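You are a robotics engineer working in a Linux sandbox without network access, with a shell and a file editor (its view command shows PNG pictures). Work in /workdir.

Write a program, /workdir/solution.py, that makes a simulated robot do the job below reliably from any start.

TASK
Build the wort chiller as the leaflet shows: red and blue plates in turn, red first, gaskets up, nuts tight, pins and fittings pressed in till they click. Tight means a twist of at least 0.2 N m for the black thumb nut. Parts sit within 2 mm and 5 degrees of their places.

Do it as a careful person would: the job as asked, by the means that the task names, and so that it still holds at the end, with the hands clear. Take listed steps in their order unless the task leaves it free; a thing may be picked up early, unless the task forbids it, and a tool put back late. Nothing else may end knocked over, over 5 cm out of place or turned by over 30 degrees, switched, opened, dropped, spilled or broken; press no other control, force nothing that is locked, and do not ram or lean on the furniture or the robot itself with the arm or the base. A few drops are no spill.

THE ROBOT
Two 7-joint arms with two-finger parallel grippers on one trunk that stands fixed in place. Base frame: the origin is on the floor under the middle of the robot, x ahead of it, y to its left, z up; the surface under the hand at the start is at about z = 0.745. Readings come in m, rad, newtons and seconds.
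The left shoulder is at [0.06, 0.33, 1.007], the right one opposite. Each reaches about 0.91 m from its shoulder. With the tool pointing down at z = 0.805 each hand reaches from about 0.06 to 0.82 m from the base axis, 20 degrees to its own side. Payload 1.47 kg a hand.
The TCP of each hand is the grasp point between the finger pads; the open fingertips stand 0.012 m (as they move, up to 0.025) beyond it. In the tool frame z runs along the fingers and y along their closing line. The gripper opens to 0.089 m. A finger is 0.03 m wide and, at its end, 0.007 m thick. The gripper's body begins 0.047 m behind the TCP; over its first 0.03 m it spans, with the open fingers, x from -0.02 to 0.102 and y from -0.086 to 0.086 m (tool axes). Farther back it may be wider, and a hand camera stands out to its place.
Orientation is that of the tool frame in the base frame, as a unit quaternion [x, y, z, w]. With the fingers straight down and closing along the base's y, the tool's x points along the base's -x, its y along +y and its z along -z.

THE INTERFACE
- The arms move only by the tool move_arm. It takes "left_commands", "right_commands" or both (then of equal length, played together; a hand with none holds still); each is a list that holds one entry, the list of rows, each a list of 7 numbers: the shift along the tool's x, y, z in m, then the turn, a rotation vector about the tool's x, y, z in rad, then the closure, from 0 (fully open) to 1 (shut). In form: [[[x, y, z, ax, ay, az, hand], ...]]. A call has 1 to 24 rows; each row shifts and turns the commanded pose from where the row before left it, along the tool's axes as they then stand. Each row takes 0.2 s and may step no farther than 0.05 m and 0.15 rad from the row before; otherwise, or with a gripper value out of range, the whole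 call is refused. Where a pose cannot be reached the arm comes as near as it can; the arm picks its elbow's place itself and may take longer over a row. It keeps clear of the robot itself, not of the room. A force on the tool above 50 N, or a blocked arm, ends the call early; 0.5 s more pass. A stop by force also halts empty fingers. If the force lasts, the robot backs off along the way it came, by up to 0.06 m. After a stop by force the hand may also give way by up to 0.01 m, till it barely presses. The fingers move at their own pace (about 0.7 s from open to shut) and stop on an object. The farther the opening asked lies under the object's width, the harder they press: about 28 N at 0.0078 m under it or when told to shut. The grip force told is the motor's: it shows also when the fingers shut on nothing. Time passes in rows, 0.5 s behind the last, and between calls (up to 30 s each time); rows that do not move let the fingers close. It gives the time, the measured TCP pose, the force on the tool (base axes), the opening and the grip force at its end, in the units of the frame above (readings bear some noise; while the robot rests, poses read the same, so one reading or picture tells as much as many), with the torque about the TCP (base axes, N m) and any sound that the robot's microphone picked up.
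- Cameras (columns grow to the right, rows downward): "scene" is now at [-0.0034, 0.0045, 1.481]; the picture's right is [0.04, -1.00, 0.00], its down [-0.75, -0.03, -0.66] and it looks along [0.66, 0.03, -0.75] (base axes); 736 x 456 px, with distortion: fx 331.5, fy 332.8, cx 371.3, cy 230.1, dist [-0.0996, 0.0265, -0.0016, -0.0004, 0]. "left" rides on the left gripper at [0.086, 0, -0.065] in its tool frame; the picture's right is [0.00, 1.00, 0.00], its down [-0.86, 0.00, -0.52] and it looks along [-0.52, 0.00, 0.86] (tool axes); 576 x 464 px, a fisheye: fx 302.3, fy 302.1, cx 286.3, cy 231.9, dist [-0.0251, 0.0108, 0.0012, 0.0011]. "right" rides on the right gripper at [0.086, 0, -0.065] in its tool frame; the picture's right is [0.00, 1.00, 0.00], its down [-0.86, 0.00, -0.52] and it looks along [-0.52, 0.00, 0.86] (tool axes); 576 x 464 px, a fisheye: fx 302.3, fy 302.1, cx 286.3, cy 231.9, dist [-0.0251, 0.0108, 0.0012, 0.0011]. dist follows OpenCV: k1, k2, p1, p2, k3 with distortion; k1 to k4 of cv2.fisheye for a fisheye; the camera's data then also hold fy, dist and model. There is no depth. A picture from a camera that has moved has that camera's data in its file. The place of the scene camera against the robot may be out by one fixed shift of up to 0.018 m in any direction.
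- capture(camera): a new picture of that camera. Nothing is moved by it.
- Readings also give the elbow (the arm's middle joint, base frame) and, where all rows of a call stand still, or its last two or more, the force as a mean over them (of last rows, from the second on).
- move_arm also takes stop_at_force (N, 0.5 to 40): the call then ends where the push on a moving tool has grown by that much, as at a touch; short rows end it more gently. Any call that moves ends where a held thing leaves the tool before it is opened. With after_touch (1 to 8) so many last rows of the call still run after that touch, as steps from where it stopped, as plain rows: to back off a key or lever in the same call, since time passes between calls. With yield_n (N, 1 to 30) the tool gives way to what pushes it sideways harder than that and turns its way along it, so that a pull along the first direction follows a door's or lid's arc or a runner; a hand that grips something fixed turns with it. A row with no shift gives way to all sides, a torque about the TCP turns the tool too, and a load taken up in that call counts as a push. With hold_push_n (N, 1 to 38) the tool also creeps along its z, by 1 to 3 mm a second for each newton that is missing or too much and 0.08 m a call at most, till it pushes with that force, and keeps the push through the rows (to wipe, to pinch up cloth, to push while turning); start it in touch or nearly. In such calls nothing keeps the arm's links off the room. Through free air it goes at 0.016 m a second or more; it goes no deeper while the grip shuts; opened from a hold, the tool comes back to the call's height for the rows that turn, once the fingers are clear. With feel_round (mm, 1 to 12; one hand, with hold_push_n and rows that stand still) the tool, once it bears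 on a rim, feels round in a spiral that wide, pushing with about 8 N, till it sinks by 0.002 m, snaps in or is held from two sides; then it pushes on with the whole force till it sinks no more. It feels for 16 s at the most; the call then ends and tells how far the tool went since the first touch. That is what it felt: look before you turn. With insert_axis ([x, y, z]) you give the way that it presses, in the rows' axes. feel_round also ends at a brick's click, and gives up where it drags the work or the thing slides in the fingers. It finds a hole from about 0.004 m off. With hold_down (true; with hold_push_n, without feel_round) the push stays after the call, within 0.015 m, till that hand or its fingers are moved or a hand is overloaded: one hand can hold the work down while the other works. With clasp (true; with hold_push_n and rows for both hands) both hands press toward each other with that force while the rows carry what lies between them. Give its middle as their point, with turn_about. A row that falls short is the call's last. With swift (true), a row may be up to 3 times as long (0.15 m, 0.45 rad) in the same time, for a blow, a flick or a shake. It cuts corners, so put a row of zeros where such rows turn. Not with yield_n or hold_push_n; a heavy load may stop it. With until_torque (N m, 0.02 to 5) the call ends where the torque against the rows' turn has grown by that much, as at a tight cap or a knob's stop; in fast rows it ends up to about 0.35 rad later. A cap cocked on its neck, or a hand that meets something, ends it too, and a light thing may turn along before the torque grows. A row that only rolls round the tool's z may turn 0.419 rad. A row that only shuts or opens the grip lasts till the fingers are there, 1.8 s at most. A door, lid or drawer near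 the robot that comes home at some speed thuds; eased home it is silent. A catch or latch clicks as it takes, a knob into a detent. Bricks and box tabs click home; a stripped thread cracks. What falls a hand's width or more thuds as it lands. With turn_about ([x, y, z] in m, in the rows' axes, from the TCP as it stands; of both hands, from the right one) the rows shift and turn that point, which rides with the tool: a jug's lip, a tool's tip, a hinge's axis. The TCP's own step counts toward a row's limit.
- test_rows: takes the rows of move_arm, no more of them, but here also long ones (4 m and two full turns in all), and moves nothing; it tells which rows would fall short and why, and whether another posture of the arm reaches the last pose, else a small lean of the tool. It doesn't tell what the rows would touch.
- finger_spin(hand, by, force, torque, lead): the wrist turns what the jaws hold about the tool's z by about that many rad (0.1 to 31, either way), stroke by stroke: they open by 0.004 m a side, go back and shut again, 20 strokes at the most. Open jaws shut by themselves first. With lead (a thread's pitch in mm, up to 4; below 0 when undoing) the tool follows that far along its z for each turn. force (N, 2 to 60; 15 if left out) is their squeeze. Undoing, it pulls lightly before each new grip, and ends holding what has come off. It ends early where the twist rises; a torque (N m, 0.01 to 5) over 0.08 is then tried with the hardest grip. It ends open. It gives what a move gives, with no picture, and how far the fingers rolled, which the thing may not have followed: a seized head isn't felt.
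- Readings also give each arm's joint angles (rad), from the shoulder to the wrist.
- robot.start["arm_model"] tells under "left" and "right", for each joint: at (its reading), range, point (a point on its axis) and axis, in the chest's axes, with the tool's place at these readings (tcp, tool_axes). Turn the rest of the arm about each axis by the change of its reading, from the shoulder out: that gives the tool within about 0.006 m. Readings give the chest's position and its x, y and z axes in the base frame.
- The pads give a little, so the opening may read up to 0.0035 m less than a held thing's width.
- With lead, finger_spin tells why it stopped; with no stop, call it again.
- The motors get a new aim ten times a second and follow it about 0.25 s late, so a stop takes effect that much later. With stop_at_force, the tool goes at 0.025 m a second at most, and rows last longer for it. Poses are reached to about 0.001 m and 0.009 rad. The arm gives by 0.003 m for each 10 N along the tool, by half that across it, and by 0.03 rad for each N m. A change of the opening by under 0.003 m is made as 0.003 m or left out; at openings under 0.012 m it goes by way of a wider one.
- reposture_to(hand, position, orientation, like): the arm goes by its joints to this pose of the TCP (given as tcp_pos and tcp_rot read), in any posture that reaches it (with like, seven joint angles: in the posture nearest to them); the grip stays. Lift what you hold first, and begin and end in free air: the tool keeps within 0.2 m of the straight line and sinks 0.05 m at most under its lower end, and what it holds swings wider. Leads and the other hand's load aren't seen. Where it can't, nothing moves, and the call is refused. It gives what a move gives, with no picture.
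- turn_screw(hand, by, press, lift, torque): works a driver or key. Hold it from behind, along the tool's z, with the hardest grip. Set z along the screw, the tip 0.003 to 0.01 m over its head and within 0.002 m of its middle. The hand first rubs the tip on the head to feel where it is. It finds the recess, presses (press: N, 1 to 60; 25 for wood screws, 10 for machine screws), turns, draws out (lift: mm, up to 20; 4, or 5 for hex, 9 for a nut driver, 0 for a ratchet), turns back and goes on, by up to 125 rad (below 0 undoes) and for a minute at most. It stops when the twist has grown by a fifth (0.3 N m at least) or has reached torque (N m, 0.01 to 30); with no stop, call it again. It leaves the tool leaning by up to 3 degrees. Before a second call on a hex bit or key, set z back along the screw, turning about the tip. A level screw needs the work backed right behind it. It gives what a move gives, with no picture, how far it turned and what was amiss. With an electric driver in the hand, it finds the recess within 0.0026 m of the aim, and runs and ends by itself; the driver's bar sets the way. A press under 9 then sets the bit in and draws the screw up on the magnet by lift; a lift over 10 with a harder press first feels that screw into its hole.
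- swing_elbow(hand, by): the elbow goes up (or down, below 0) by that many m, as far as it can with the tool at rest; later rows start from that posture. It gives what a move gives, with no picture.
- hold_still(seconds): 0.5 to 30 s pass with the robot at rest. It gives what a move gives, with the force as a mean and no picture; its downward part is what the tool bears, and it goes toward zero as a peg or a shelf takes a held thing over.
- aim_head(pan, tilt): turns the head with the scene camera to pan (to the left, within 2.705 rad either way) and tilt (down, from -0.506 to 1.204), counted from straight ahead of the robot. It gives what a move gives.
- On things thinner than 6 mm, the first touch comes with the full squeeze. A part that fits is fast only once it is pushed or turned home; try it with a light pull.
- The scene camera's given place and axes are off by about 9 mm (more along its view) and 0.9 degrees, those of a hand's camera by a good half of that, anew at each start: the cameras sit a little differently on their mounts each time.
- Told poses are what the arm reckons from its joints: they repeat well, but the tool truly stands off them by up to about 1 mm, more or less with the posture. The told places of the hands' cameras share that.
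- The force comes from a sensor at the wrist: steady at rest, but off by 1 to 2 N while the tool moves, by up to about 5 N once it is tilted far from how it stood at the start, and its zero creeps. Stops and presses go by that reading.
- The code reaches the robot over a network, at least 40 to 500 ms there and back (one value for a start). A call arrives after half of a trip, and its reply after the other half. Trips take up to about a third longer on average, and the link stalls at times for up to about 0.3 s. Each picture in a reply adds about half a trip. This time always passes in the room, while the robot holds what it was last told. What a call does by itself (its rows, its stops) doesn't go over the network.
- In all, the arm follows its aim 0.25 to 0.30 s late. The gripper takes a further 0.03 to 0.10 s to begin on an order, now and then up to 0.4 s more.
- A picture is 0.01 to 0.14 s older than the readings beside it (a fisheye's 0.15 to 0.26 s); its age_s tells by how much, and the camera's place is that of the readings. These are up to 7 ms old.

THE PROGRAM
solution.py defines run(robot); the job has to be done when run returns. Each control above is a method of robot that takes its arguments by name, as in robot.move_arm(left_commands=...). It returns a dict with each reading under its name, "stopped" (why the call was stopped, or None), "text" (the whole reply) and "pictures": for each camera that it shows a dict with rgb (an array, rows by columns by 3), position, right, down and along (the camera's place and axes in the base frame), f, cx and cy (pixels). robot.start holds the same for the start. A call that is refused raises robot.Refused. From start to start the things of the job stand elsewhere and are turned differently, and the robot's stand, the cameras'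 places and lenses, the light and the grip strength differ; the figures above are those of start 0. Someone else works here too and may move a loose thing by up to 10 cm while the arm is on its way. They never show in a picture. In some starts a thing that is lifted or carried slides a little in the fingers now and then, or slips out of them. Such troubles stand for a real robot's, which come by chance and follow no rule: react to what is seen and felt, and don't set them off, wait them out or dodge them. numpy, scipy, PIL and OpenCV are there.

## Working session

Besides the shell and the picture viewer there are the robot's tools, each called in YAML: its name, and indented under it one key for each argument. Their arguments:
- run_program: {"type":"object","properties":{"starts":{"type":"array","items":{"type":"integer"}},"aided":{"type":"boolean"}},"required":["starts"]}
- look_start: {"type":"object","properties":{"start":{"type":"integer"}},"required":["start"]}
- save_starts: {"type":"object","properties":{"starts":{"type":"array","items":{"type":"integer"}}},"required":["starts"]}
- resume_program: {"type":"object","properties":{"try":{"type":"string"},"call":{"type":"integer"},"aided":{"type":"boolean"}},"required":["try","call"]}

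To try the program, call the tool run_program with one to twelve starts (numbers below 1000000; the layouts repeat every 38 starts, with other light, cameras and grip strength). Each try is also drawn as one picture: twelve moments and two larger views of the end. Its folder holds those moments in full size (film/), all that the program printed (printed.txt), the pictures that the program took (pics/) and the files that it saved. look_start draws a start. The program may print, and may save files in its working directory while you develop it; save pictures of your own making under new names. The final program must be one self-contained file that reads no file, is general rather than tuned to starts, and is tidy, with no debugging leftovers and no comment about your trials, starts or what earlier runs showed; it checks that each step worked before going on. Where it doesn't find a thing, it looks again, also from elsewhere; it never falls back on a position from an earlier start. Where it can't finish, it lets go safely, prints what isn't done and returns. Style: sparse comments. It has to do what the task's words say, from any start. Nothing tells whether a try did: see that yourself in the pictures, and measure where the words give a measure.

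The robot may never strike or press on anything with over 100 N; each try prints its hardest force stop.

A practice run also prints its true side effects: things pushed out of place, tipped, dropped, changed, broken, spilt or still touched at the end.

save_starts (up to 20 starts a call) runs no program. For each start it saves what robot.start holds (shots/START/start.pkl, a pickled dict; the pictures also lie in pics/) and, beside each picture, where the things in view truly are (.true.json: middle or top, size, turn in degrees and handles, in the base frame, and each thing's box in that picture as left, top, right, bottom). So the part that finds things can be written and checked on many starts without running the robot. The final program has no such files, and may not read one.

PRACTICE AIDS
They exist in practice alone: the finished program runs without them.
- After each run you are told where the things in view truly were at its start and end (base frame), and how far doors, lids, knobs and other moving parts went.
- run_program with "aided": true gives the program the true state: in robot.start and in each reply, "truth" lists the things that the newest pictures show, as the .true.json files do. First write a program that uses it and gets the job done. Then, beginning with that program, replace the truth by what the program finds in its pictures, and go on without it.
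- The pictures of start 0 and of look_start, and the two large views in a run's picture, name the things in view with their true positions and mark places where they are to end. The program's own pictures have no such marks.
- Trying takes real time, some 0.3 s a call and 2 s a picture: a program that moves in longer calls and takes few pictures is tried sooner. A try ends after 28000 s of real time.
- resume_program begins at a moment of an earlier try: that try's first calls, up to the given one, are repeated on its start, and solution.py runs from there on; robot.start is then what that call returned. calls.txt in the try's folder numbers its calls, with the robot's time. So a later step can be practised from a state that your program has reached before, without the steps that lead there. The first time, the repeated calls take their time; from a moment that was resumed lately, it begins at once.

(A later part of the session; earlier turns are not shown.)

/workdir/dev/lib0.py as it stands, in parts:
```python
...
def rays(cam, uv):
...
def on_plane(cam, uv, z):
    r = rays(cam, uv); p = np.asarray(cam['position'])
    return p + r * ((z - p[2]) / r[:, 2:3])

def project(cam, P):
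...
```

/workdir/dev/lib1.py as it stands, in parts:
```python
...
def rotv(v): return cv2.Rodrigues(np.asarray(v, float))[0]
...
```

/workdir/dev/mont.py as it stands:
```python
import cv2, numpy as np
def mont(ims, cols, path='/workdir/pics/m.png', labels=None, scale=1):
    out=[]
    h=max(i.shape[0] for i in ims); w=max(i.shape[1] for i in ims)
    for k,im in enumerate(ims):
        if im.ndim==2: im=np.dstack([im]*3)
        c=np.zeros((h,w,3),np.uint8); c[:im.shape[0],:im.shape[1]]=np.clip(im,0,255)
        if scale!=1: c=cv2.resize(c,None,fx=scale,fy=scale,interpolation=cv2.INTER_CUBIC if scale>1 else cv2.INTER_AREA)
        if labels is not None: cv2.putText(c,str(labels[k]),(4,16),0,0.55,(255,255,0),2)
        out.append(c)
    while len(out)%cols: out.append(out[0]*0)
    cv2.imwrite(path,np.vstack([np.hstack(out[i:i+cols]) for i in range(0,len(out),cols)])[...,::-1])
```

View /workdir/pics/m.png

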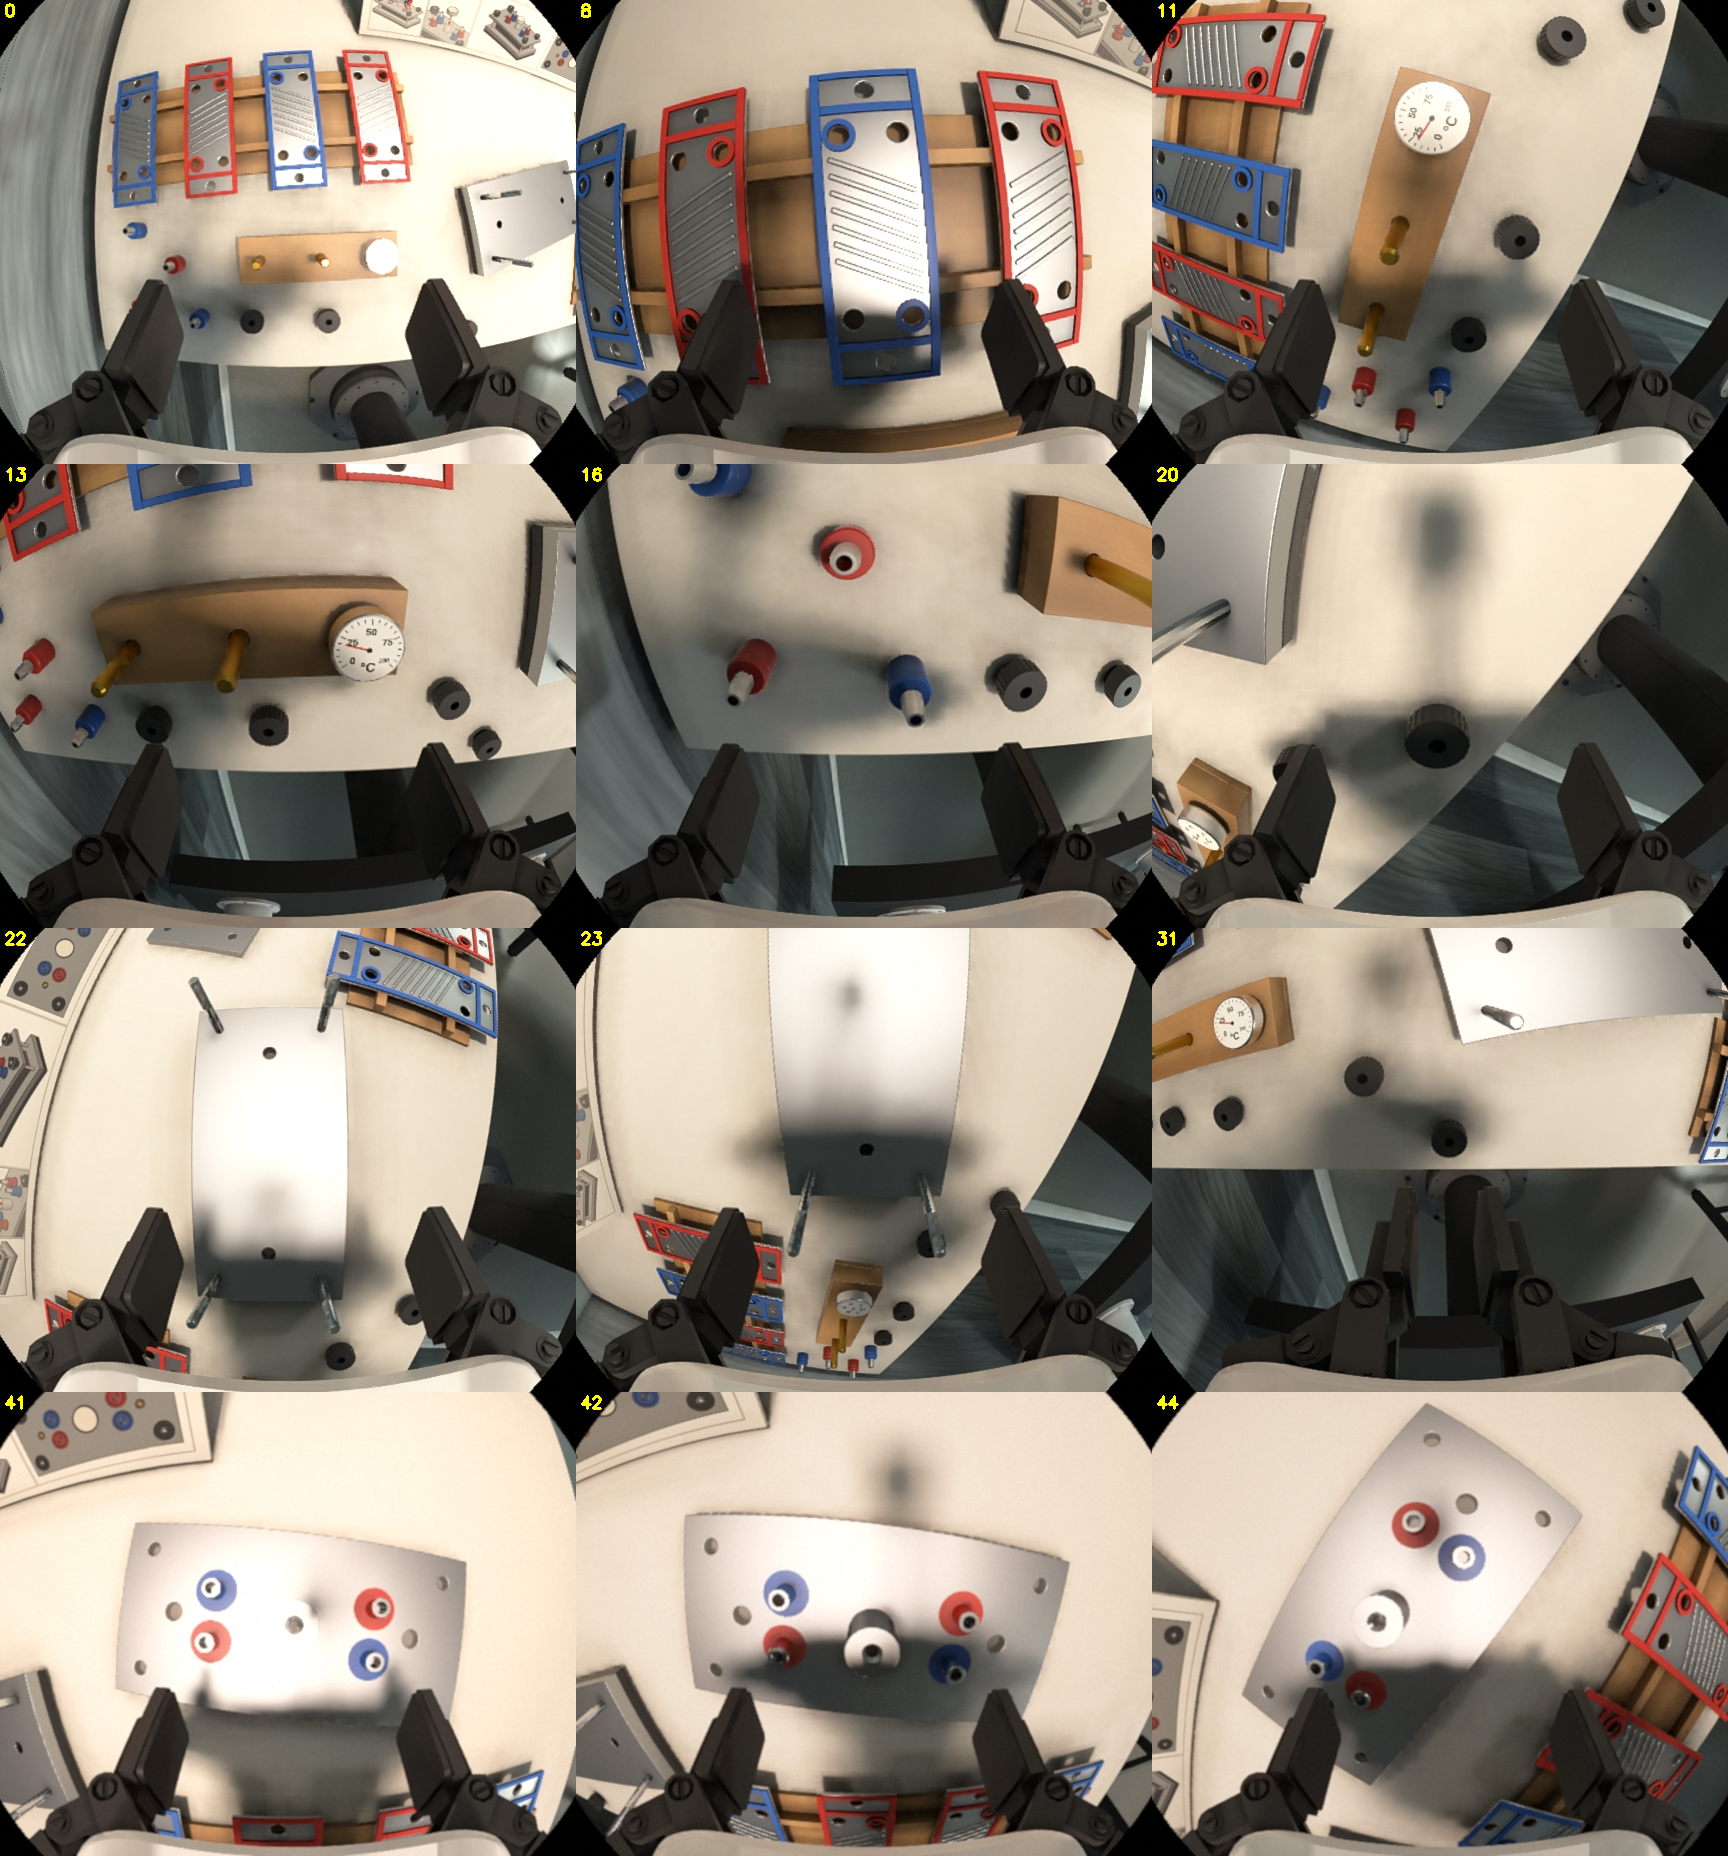

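```bash
cd /workdir/dev; cat > ba.py <<'EOF'
from lib1 import *
from lib0 import rays, project, on_plane
from scipy.optimize import least_squares
import sys
def fix(c, x):
    A = np.array([c['right'], c['down'], c['along']])
    u, _, vt = np.linalg.svd(A); A = u @ vt
    d = dict(c); d['position'] = c['position'] + x[:3] @ A
    B = rotv(x[3:]).T @ A
    d['right'], d['down'], d['along'] = B
    return d
def calib(S):
    sift = cv2.SIFT_create(contrastThreshold=0.02)
    F = []
    for c in S:
        g = cv2.resize(cv2.cvtColor(c['rgb'], cv2.COLOR_RGB2GRAY), None, fx=1, fy=1)
        sift = cv2.SIFT_create(contrastThreshold=0.02, enable_precise_upscale=True)
        k, d = sift.detectAndCompute(g, None)
        uv = np.array([p.pt for p in k]); ok = (uv[:, 1] < 400) & (np.array([p.size for p in k]) < 14)
        F.append((uv[ok], d[ok]))
    M = []
    for i in range(len(S)):
        for j in range(i):
            if np.linalg.norm(S[i]['position'] - S[j]['position']) < 0.02: continue
            m = [a for a, b in cv2.BFMatcher().knnMatch(F[i][1], F[j][1], k=2) if a.distance < 0.8*b.distance]
            if not m: continue
            a = F[i][0][[x.queryIdx for x in m]]; b = F[j][0][[x.trainIdx for x in m]]
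            A, B = on_plane(S[i], a, 0.765), on_plane(S[j], b, 0.765)
            ok = (np.linalg.norm(A - B, axis=1) < 0.025) & (np.linalg.norm(A - S[i]['position'], axis=1) < 0.4)
            if ok.sum() > 5: M.append((i, j, a[ok], b[ok]))
    def res(x, full=False):
        C = [fix(c, x[:6] + (x[6+6*k:12+6*k] if full else 0)) for k, c in enumerate(S)]
        out = []
        for i, j, a, b in M:
            ra, rb = rays(C[i], a), rays(C[j], b); t = C[j]['position'] - C[i]['position']; t = t/np.linalg.norm(t)
            e = np.einsum('ij,ij->i', np.cross(t, ra), rb)
            out.append(300*e/np.sqrt((np.cross(t, ra)**2).sum(1) + (np.cross(t, rb)**2).sum(1) + 1e-4))
        return np.concatenate(out)
    x = np.zeros(6)
    for fs in (2, 0.4):
        r = least_squares(res, x, loss='cauchy', f_scale=fs, x_scale=0.01); x = r.x
    e = res(x)
    print(len(M), len(e), 'med', np.median(abs(e)), x*1000)
    return x
if __name__ == '__main__':
    S = pickle.load(open(sys.argv[1], 'rb'))
    X = {}
    for side in ('left', 'right'):
        X[side] = calib([c for c in S if c['side'] == side and c['name'] != 'finger'])
    pickle.dump([fix(c, X[c['side']]) for c in S], open(sys.argv[2], 'wb'))
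    for c in S[::10]:
        A = np.array([c['right'], c['down'], c['along']])
        print(c['side'], c['R'].T @ (c['position'] - c['tcp']), (A @ c['R']).ravel())
EOF
time python3 ba.py ../runs/004_start0/shots.pkl S4.pkl
```

```text
113 2584 med 0.9654798906812737 [ -2.6075   5.3777   3.5453 -12.2939  -5.2927   3.4269]
63 1126 med 0.887341949514685 [ -2.3052  -2.2065  -2.345   -4.9571  -9.1852 -10.9252]
left [ 0.0858 -0.0007 -0.0634] [ 0.0005  1.     -0.0004 -0.8553  0.0003 -0.5182 -0.5182  0.0006  0.8553]
left [ 0.0863 -0.0009 -0.0639] [ 0.0003  1.0001 -0.0008 -0.8562 -0.0002 -0.5166 -0.5168  0.0009  0.8562]
left [ 0.0863 -0.001  -0.0633] [ 0.0028  1.     -0.0018 -0.8547  0.0014 -0.5189 -0.519   0.003   0.8548]
left [ 0.0866 -0.0003 -0.0636] [ 0.0005  1.     -0.0007 -0.8546 -0.     -0.5193 -0.5193  0.0008  0.8546]
right [ 0.0864 -0.0001 -0.0645] [ 0.0015  1.     -0.0006 -0.8545  0.0011 -0.5194 -0.5195  0.0014  0.8546]
right [ 0.0859 -0.0001 -0.0647] [ 0.0017  1.      0.0018 -0.8543  0.0024 -0.5196 -0.5196 -0.0007  0.8545]
real	0m8.988s
user	0m14.168s
sys	0m0.572s
```

```bash
cd /workdir/dev; cat >> mont.py <<'EOF'
from lib0 import project, rays, on_plane
def ortho(c, o, ex, ey, xr, yr, res=0.0002, grid=0.01):
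    xs=np.arange(xr[0],xr[1],res); ys=np.arange(yr[1],yr[0],-res)
    X,Y=np.meshgrid(xs,ys)
    P=np.asarray(o)+X[...,None]*np.asarray(ex)+Y[...,None]*np.asarray(ey)
    uv=project(c,P.reshape(-1,3)).reshape(*X.shape,2).astype(np.float32)
    im=cv2.remap(np.ascontiguousarray(c['rgb']),uv[...,0],uv[...,1],cv2.INTER_CUBIC)
    if grid:
        for gx in np.arange(np.ceil(xr[0]/grid),xr[1]/grid)*grid:
            for gy in np.arange(np.ceil(yr[0]/grid),yr[1]/grid)*grid:
                u,v=int(round((gx-xr[0])/res)),int(round((yr[1]-gy)/res))
                cv2.drawMarker(im,(u,v),(0,255,0) if abs(gx)>1e-6 and abs(gy)>1e-6 else (255,0,255),cv2.MARKER_CROSS,5)
    return im
def top(c,x,y,z,yaw,xr,yr,**k):
    a=np.radians(yaw)
    return ortho(c,[x,y,z],[np.cos(a),np.sin(a),0],[-np.sin(a),np.cos(a),0],xr,yr,**k)
def side(c,x,y,z,xr,yr,**k):
    d=np.array([x,y,0])-c['position']*[1,1,0]; d/=np.linalg.norm(d)
    return ortho(c,[x,y,z],[d[1],-d[0],0],[0,0,1],xr,yr,**k)
EOF
python3 -c "
from lib1 import *
from mont import *
S=pickle.load(open('S4.pkl','rb'))
r=(-0.11,0.11),(-0.06,0.06)
ims=[top(S[8],0.767,0.298,0.763,5,*r,res=0.00025),top(S[10],0.767,0.298,0.763,5,*r,res=0.00025),top(S[22],0.676,0.007,0.765,-75,*r,res=0.00025),top(S[24],0.676,0.007,0.765,-75,*r,res=0.00025),top(S[41],0.783,-0.25,0.75,-96,*r,res=0.00025),top(S[44],0.783,-0.25,0.75,-96,*r,res=0.00025)]
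mont(ims,2)
for s in range(8):
    st=pickle.load(open(f'../shots/{s}/start.pkl','rb'))
    for side in ('left','right'):
        c=st['pictures'][side]; R=Rot.from_quat(st[side+'_tcp_rot']).as_matrix()
        print(side,R.T@(c['position']-st[side+'_tcp_pos']),R.T@c['along'],R.T@c['right'],c['f'],c['fy'],c['cx'],c['cy'],c['dist'],c['rgb'].shape)
"
```

```text
left [ 0.0855  0.0005 -0.0638] [-0.5151 -0.0003  0.8571] [0.0003 1.     0.0005] 302.3 302.1 286.3 231.9 [-0.0251  0.0108  0.0012  0.0011] (464, 576, 3)
right [ 0.0864 -0.0005 -0.0647] [-0.5161  0.0002  0.8565] [0.0005 1.     0.0001] 302.3 302.1 286.3 231.9 [-0.0251  0.0108  0.0012  0.0011] (464, 576, 3)
left [ 0.0869 -0.0004 -0.0638] [-0.5172 -0.0009  0.8559] [-0.0008  1.      0.0005] 302.3 302.1 286.3 231.9 [-0.0251  0.0108  0.0012  0.0011] (464, 576, 3)
right [ 0.0865  0.0002 -0.0648] [-0.5173 -0.0015  0.8559] [-0.0012  1.      0.0009] 302.3 302.1 286.3 231.9 [-0.0251  0.0108  0.0012  0.0011] (464, 576, 3)
left [ 0.085   0.0008 -0.0631] [-0.5169 -0.0002  0.8561] [-0.0004  1.     -0.0001] 302.3 302.1 286.3 231.9 [-0.0251  0.0108  0.0012  0.0011] (464, 576, 3)
right [ 0.0863 -0.0001 -0.0649] [-0.5175  0.0002  0.8557] [ 0.0003  1.     -0.0002] 302.3 302.1 286.3 231.9 [-0.0251  0.0108  0.0012  0.0011] (464, 576, 3)
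left [ 0.0862 -0.0007 -0.0636] [-0.5155  0.0003  0.8569] [0.0021 1.     0.001 ] 302.3 302.1 286.3 231.9 [-0.0251  0.0108  0.0012  0.0011] (464, 576, 3)
right [ 0.0864  0.0001 -0.0647] [-0.5165  0.0001  0.8564] [0.0013 1.     0.0007] 302.3 302.1 286.3 231.9 [-0.0251  0.0108  0.0012  0.0011] (464, 576, 3)
left [ 0.0856 -0.001  -0.063 ] [-0.5176 -0.0002  0.8556] [-0.0007  1.     -0.0002] 302.3 302.1 286.3 231.9 [-0.0251  0.0108  0.0012  0.0011] (464, 576, 3)
right [ 0.0864 -0.0001 -0.0649] [-0.518   0.0003  0.8553] [0.0009 1.     0.0001] 302.3 302.1 286.3 231.9 [-0.0251  0.0108  0.0012  0.0011] (464, 576, 3)
left [ 0.0877  0.0006 -0.0632] [-0.5159  0.0013  0.8566] [ 0.0004  1.     -0.0012] 302.3 302.1 286.3 231.9 [-0.0251  0.0108  0.0012  0.0011] (464, 576, 3)
right [ 0.0866  0.0001 -0.0646] [-0.5156  0.0018  0.8568] [ 0.0002  1.     -0.0019] 302.3 302.1 286.3 231.9 [-0.0251  0.0108  0.0012  0.0011] (464, 576, 3)
left [ 0.0872  0.0006 -0.0628] [-0.517   0.0012  0.856 ] [-0.0009  1.     -0.002 ] 302.3 302.1 286.3 231.9 [-0.0251  0.0108  0.0012  0.0011] (464, 576, 3)
right [ 0.0862  0.     -0.0649] [-0.5174  0.0013  0.8558] [-0.0009  1.     -0.0022] 302.3 302.1 286.3 231.9 [-0.0251  0.0108  0.0012  0.0011] (464, 576, 3)
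left [ 0.0866 -0.0011 -0.0629] [-0.5173 -0.0006  0.8559] [0.0002 1.     0.0008] 302.3 302.1 286.3 231.9 [-0.0251  0.0108  0.0012  0.0011] (464, 576, 3)
right [ 0.0864  0.0005 -0.0651] [-0.5165 -0.0011  0.8563] [-0.0007  1.      0.0008] 302.3 302.1 286.3 231.9 [-0.0251  0.0108  0.0012  0.0011] (464, 576, 3)
```

View /workdir/pics/m.png

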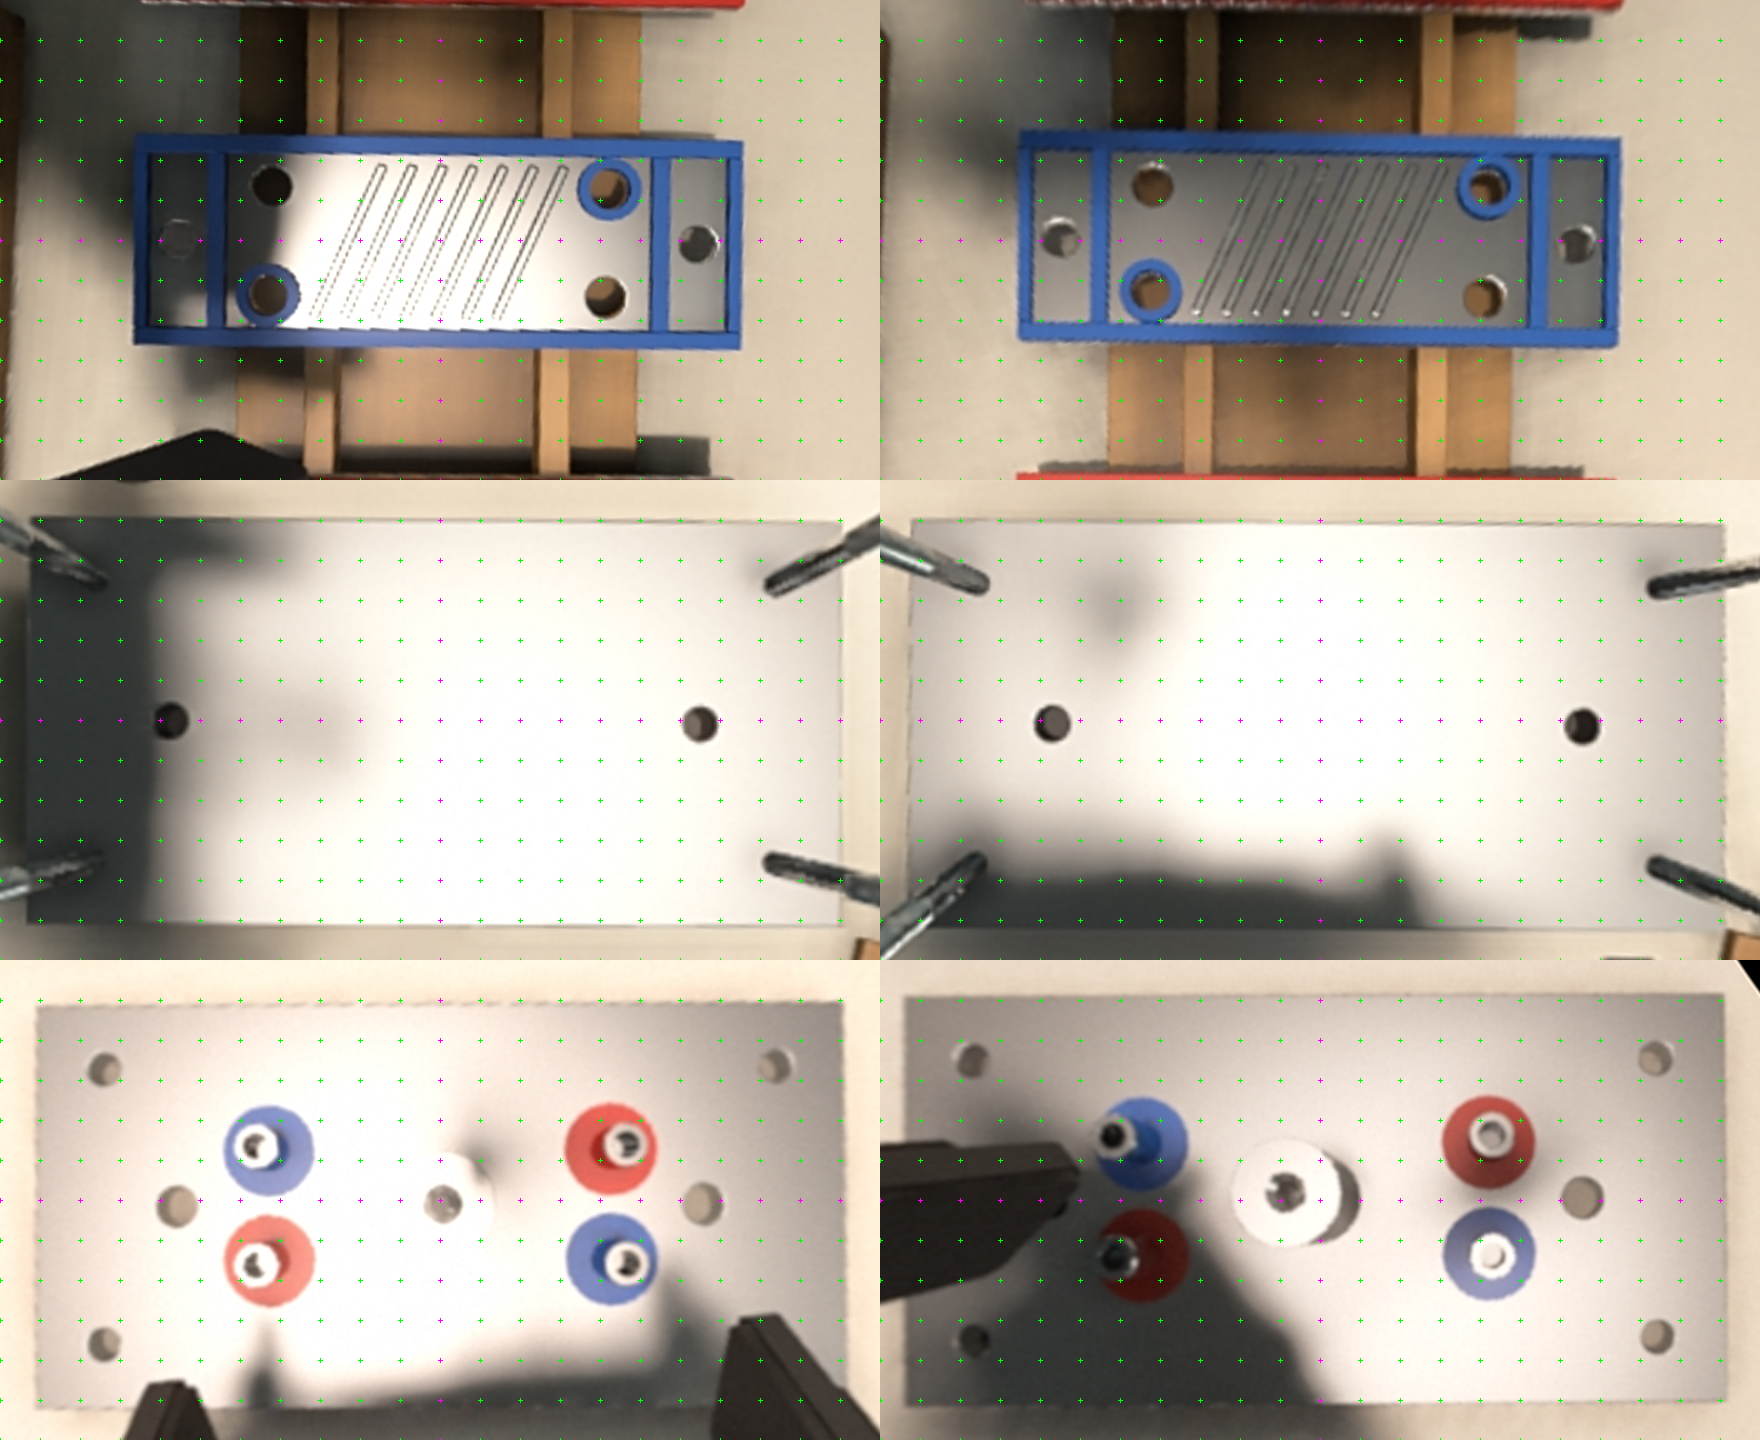

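```bash
cd /workdir/dev; python3 -c "
from lib1 import *
from mont import *
S=pickle.load(open('S4.pkl','rb'))
def tri(obs):
    A=np.zeros((3,3));b=np.zeros(3)
    for i,uv in obs:
        r=rays(S[i],uv)[0]; M=np.eye(3)-np.outer(r,r); A+=M; b+=M@S[i]['position']
    return np.linalg.solve(A,b)
T=[('pin',0.627,0.274,0.79),('stud',0.676+0.082*np.cos(np.radians(105))+0.034*np.cos(np.radians(195)),0.007+0.082*np.sin(np.radians(105))+0.034*np.sin(np.radians(195)),0.80),('nut',0.582,0.149,0.753),('therm',0.629,0.219,0.78),('boss',0.783,-0.25,0.765)]
p=on_plane(S[16],[[272,88]],0.765)[0]; print(p); T.append(('fit',p[0],p[1],0.762))
ims=[];lab=[]
for n,x,y,z in T:
    sc=[]
    for i,c in enumerate(S):
        d=np.array([x,y,z])-c['position']; uv=project(c,[x,y,z])[0]
        if 30<uv[0]<546 and 20<uv[1]<420 and not (uv[1]>270 and abs(uv[0]-286)>100) and c['name']!='finger':
            sc.append((np.hypot(d[0],d[1])/np.linalg.norm(d)**2,i))
    for _,i in sorted(sc)[::-1][:3]:
        ims.append(side(S[i],x,y,z,(-0.03,0.03),(-0.04,0.04),res=0.0002)); lab.append(f'{n} {i} z0={z}')
mont(ims,6,labels=lab)
"
```

```text
[0.6191 0.4173 0.765 ]
```

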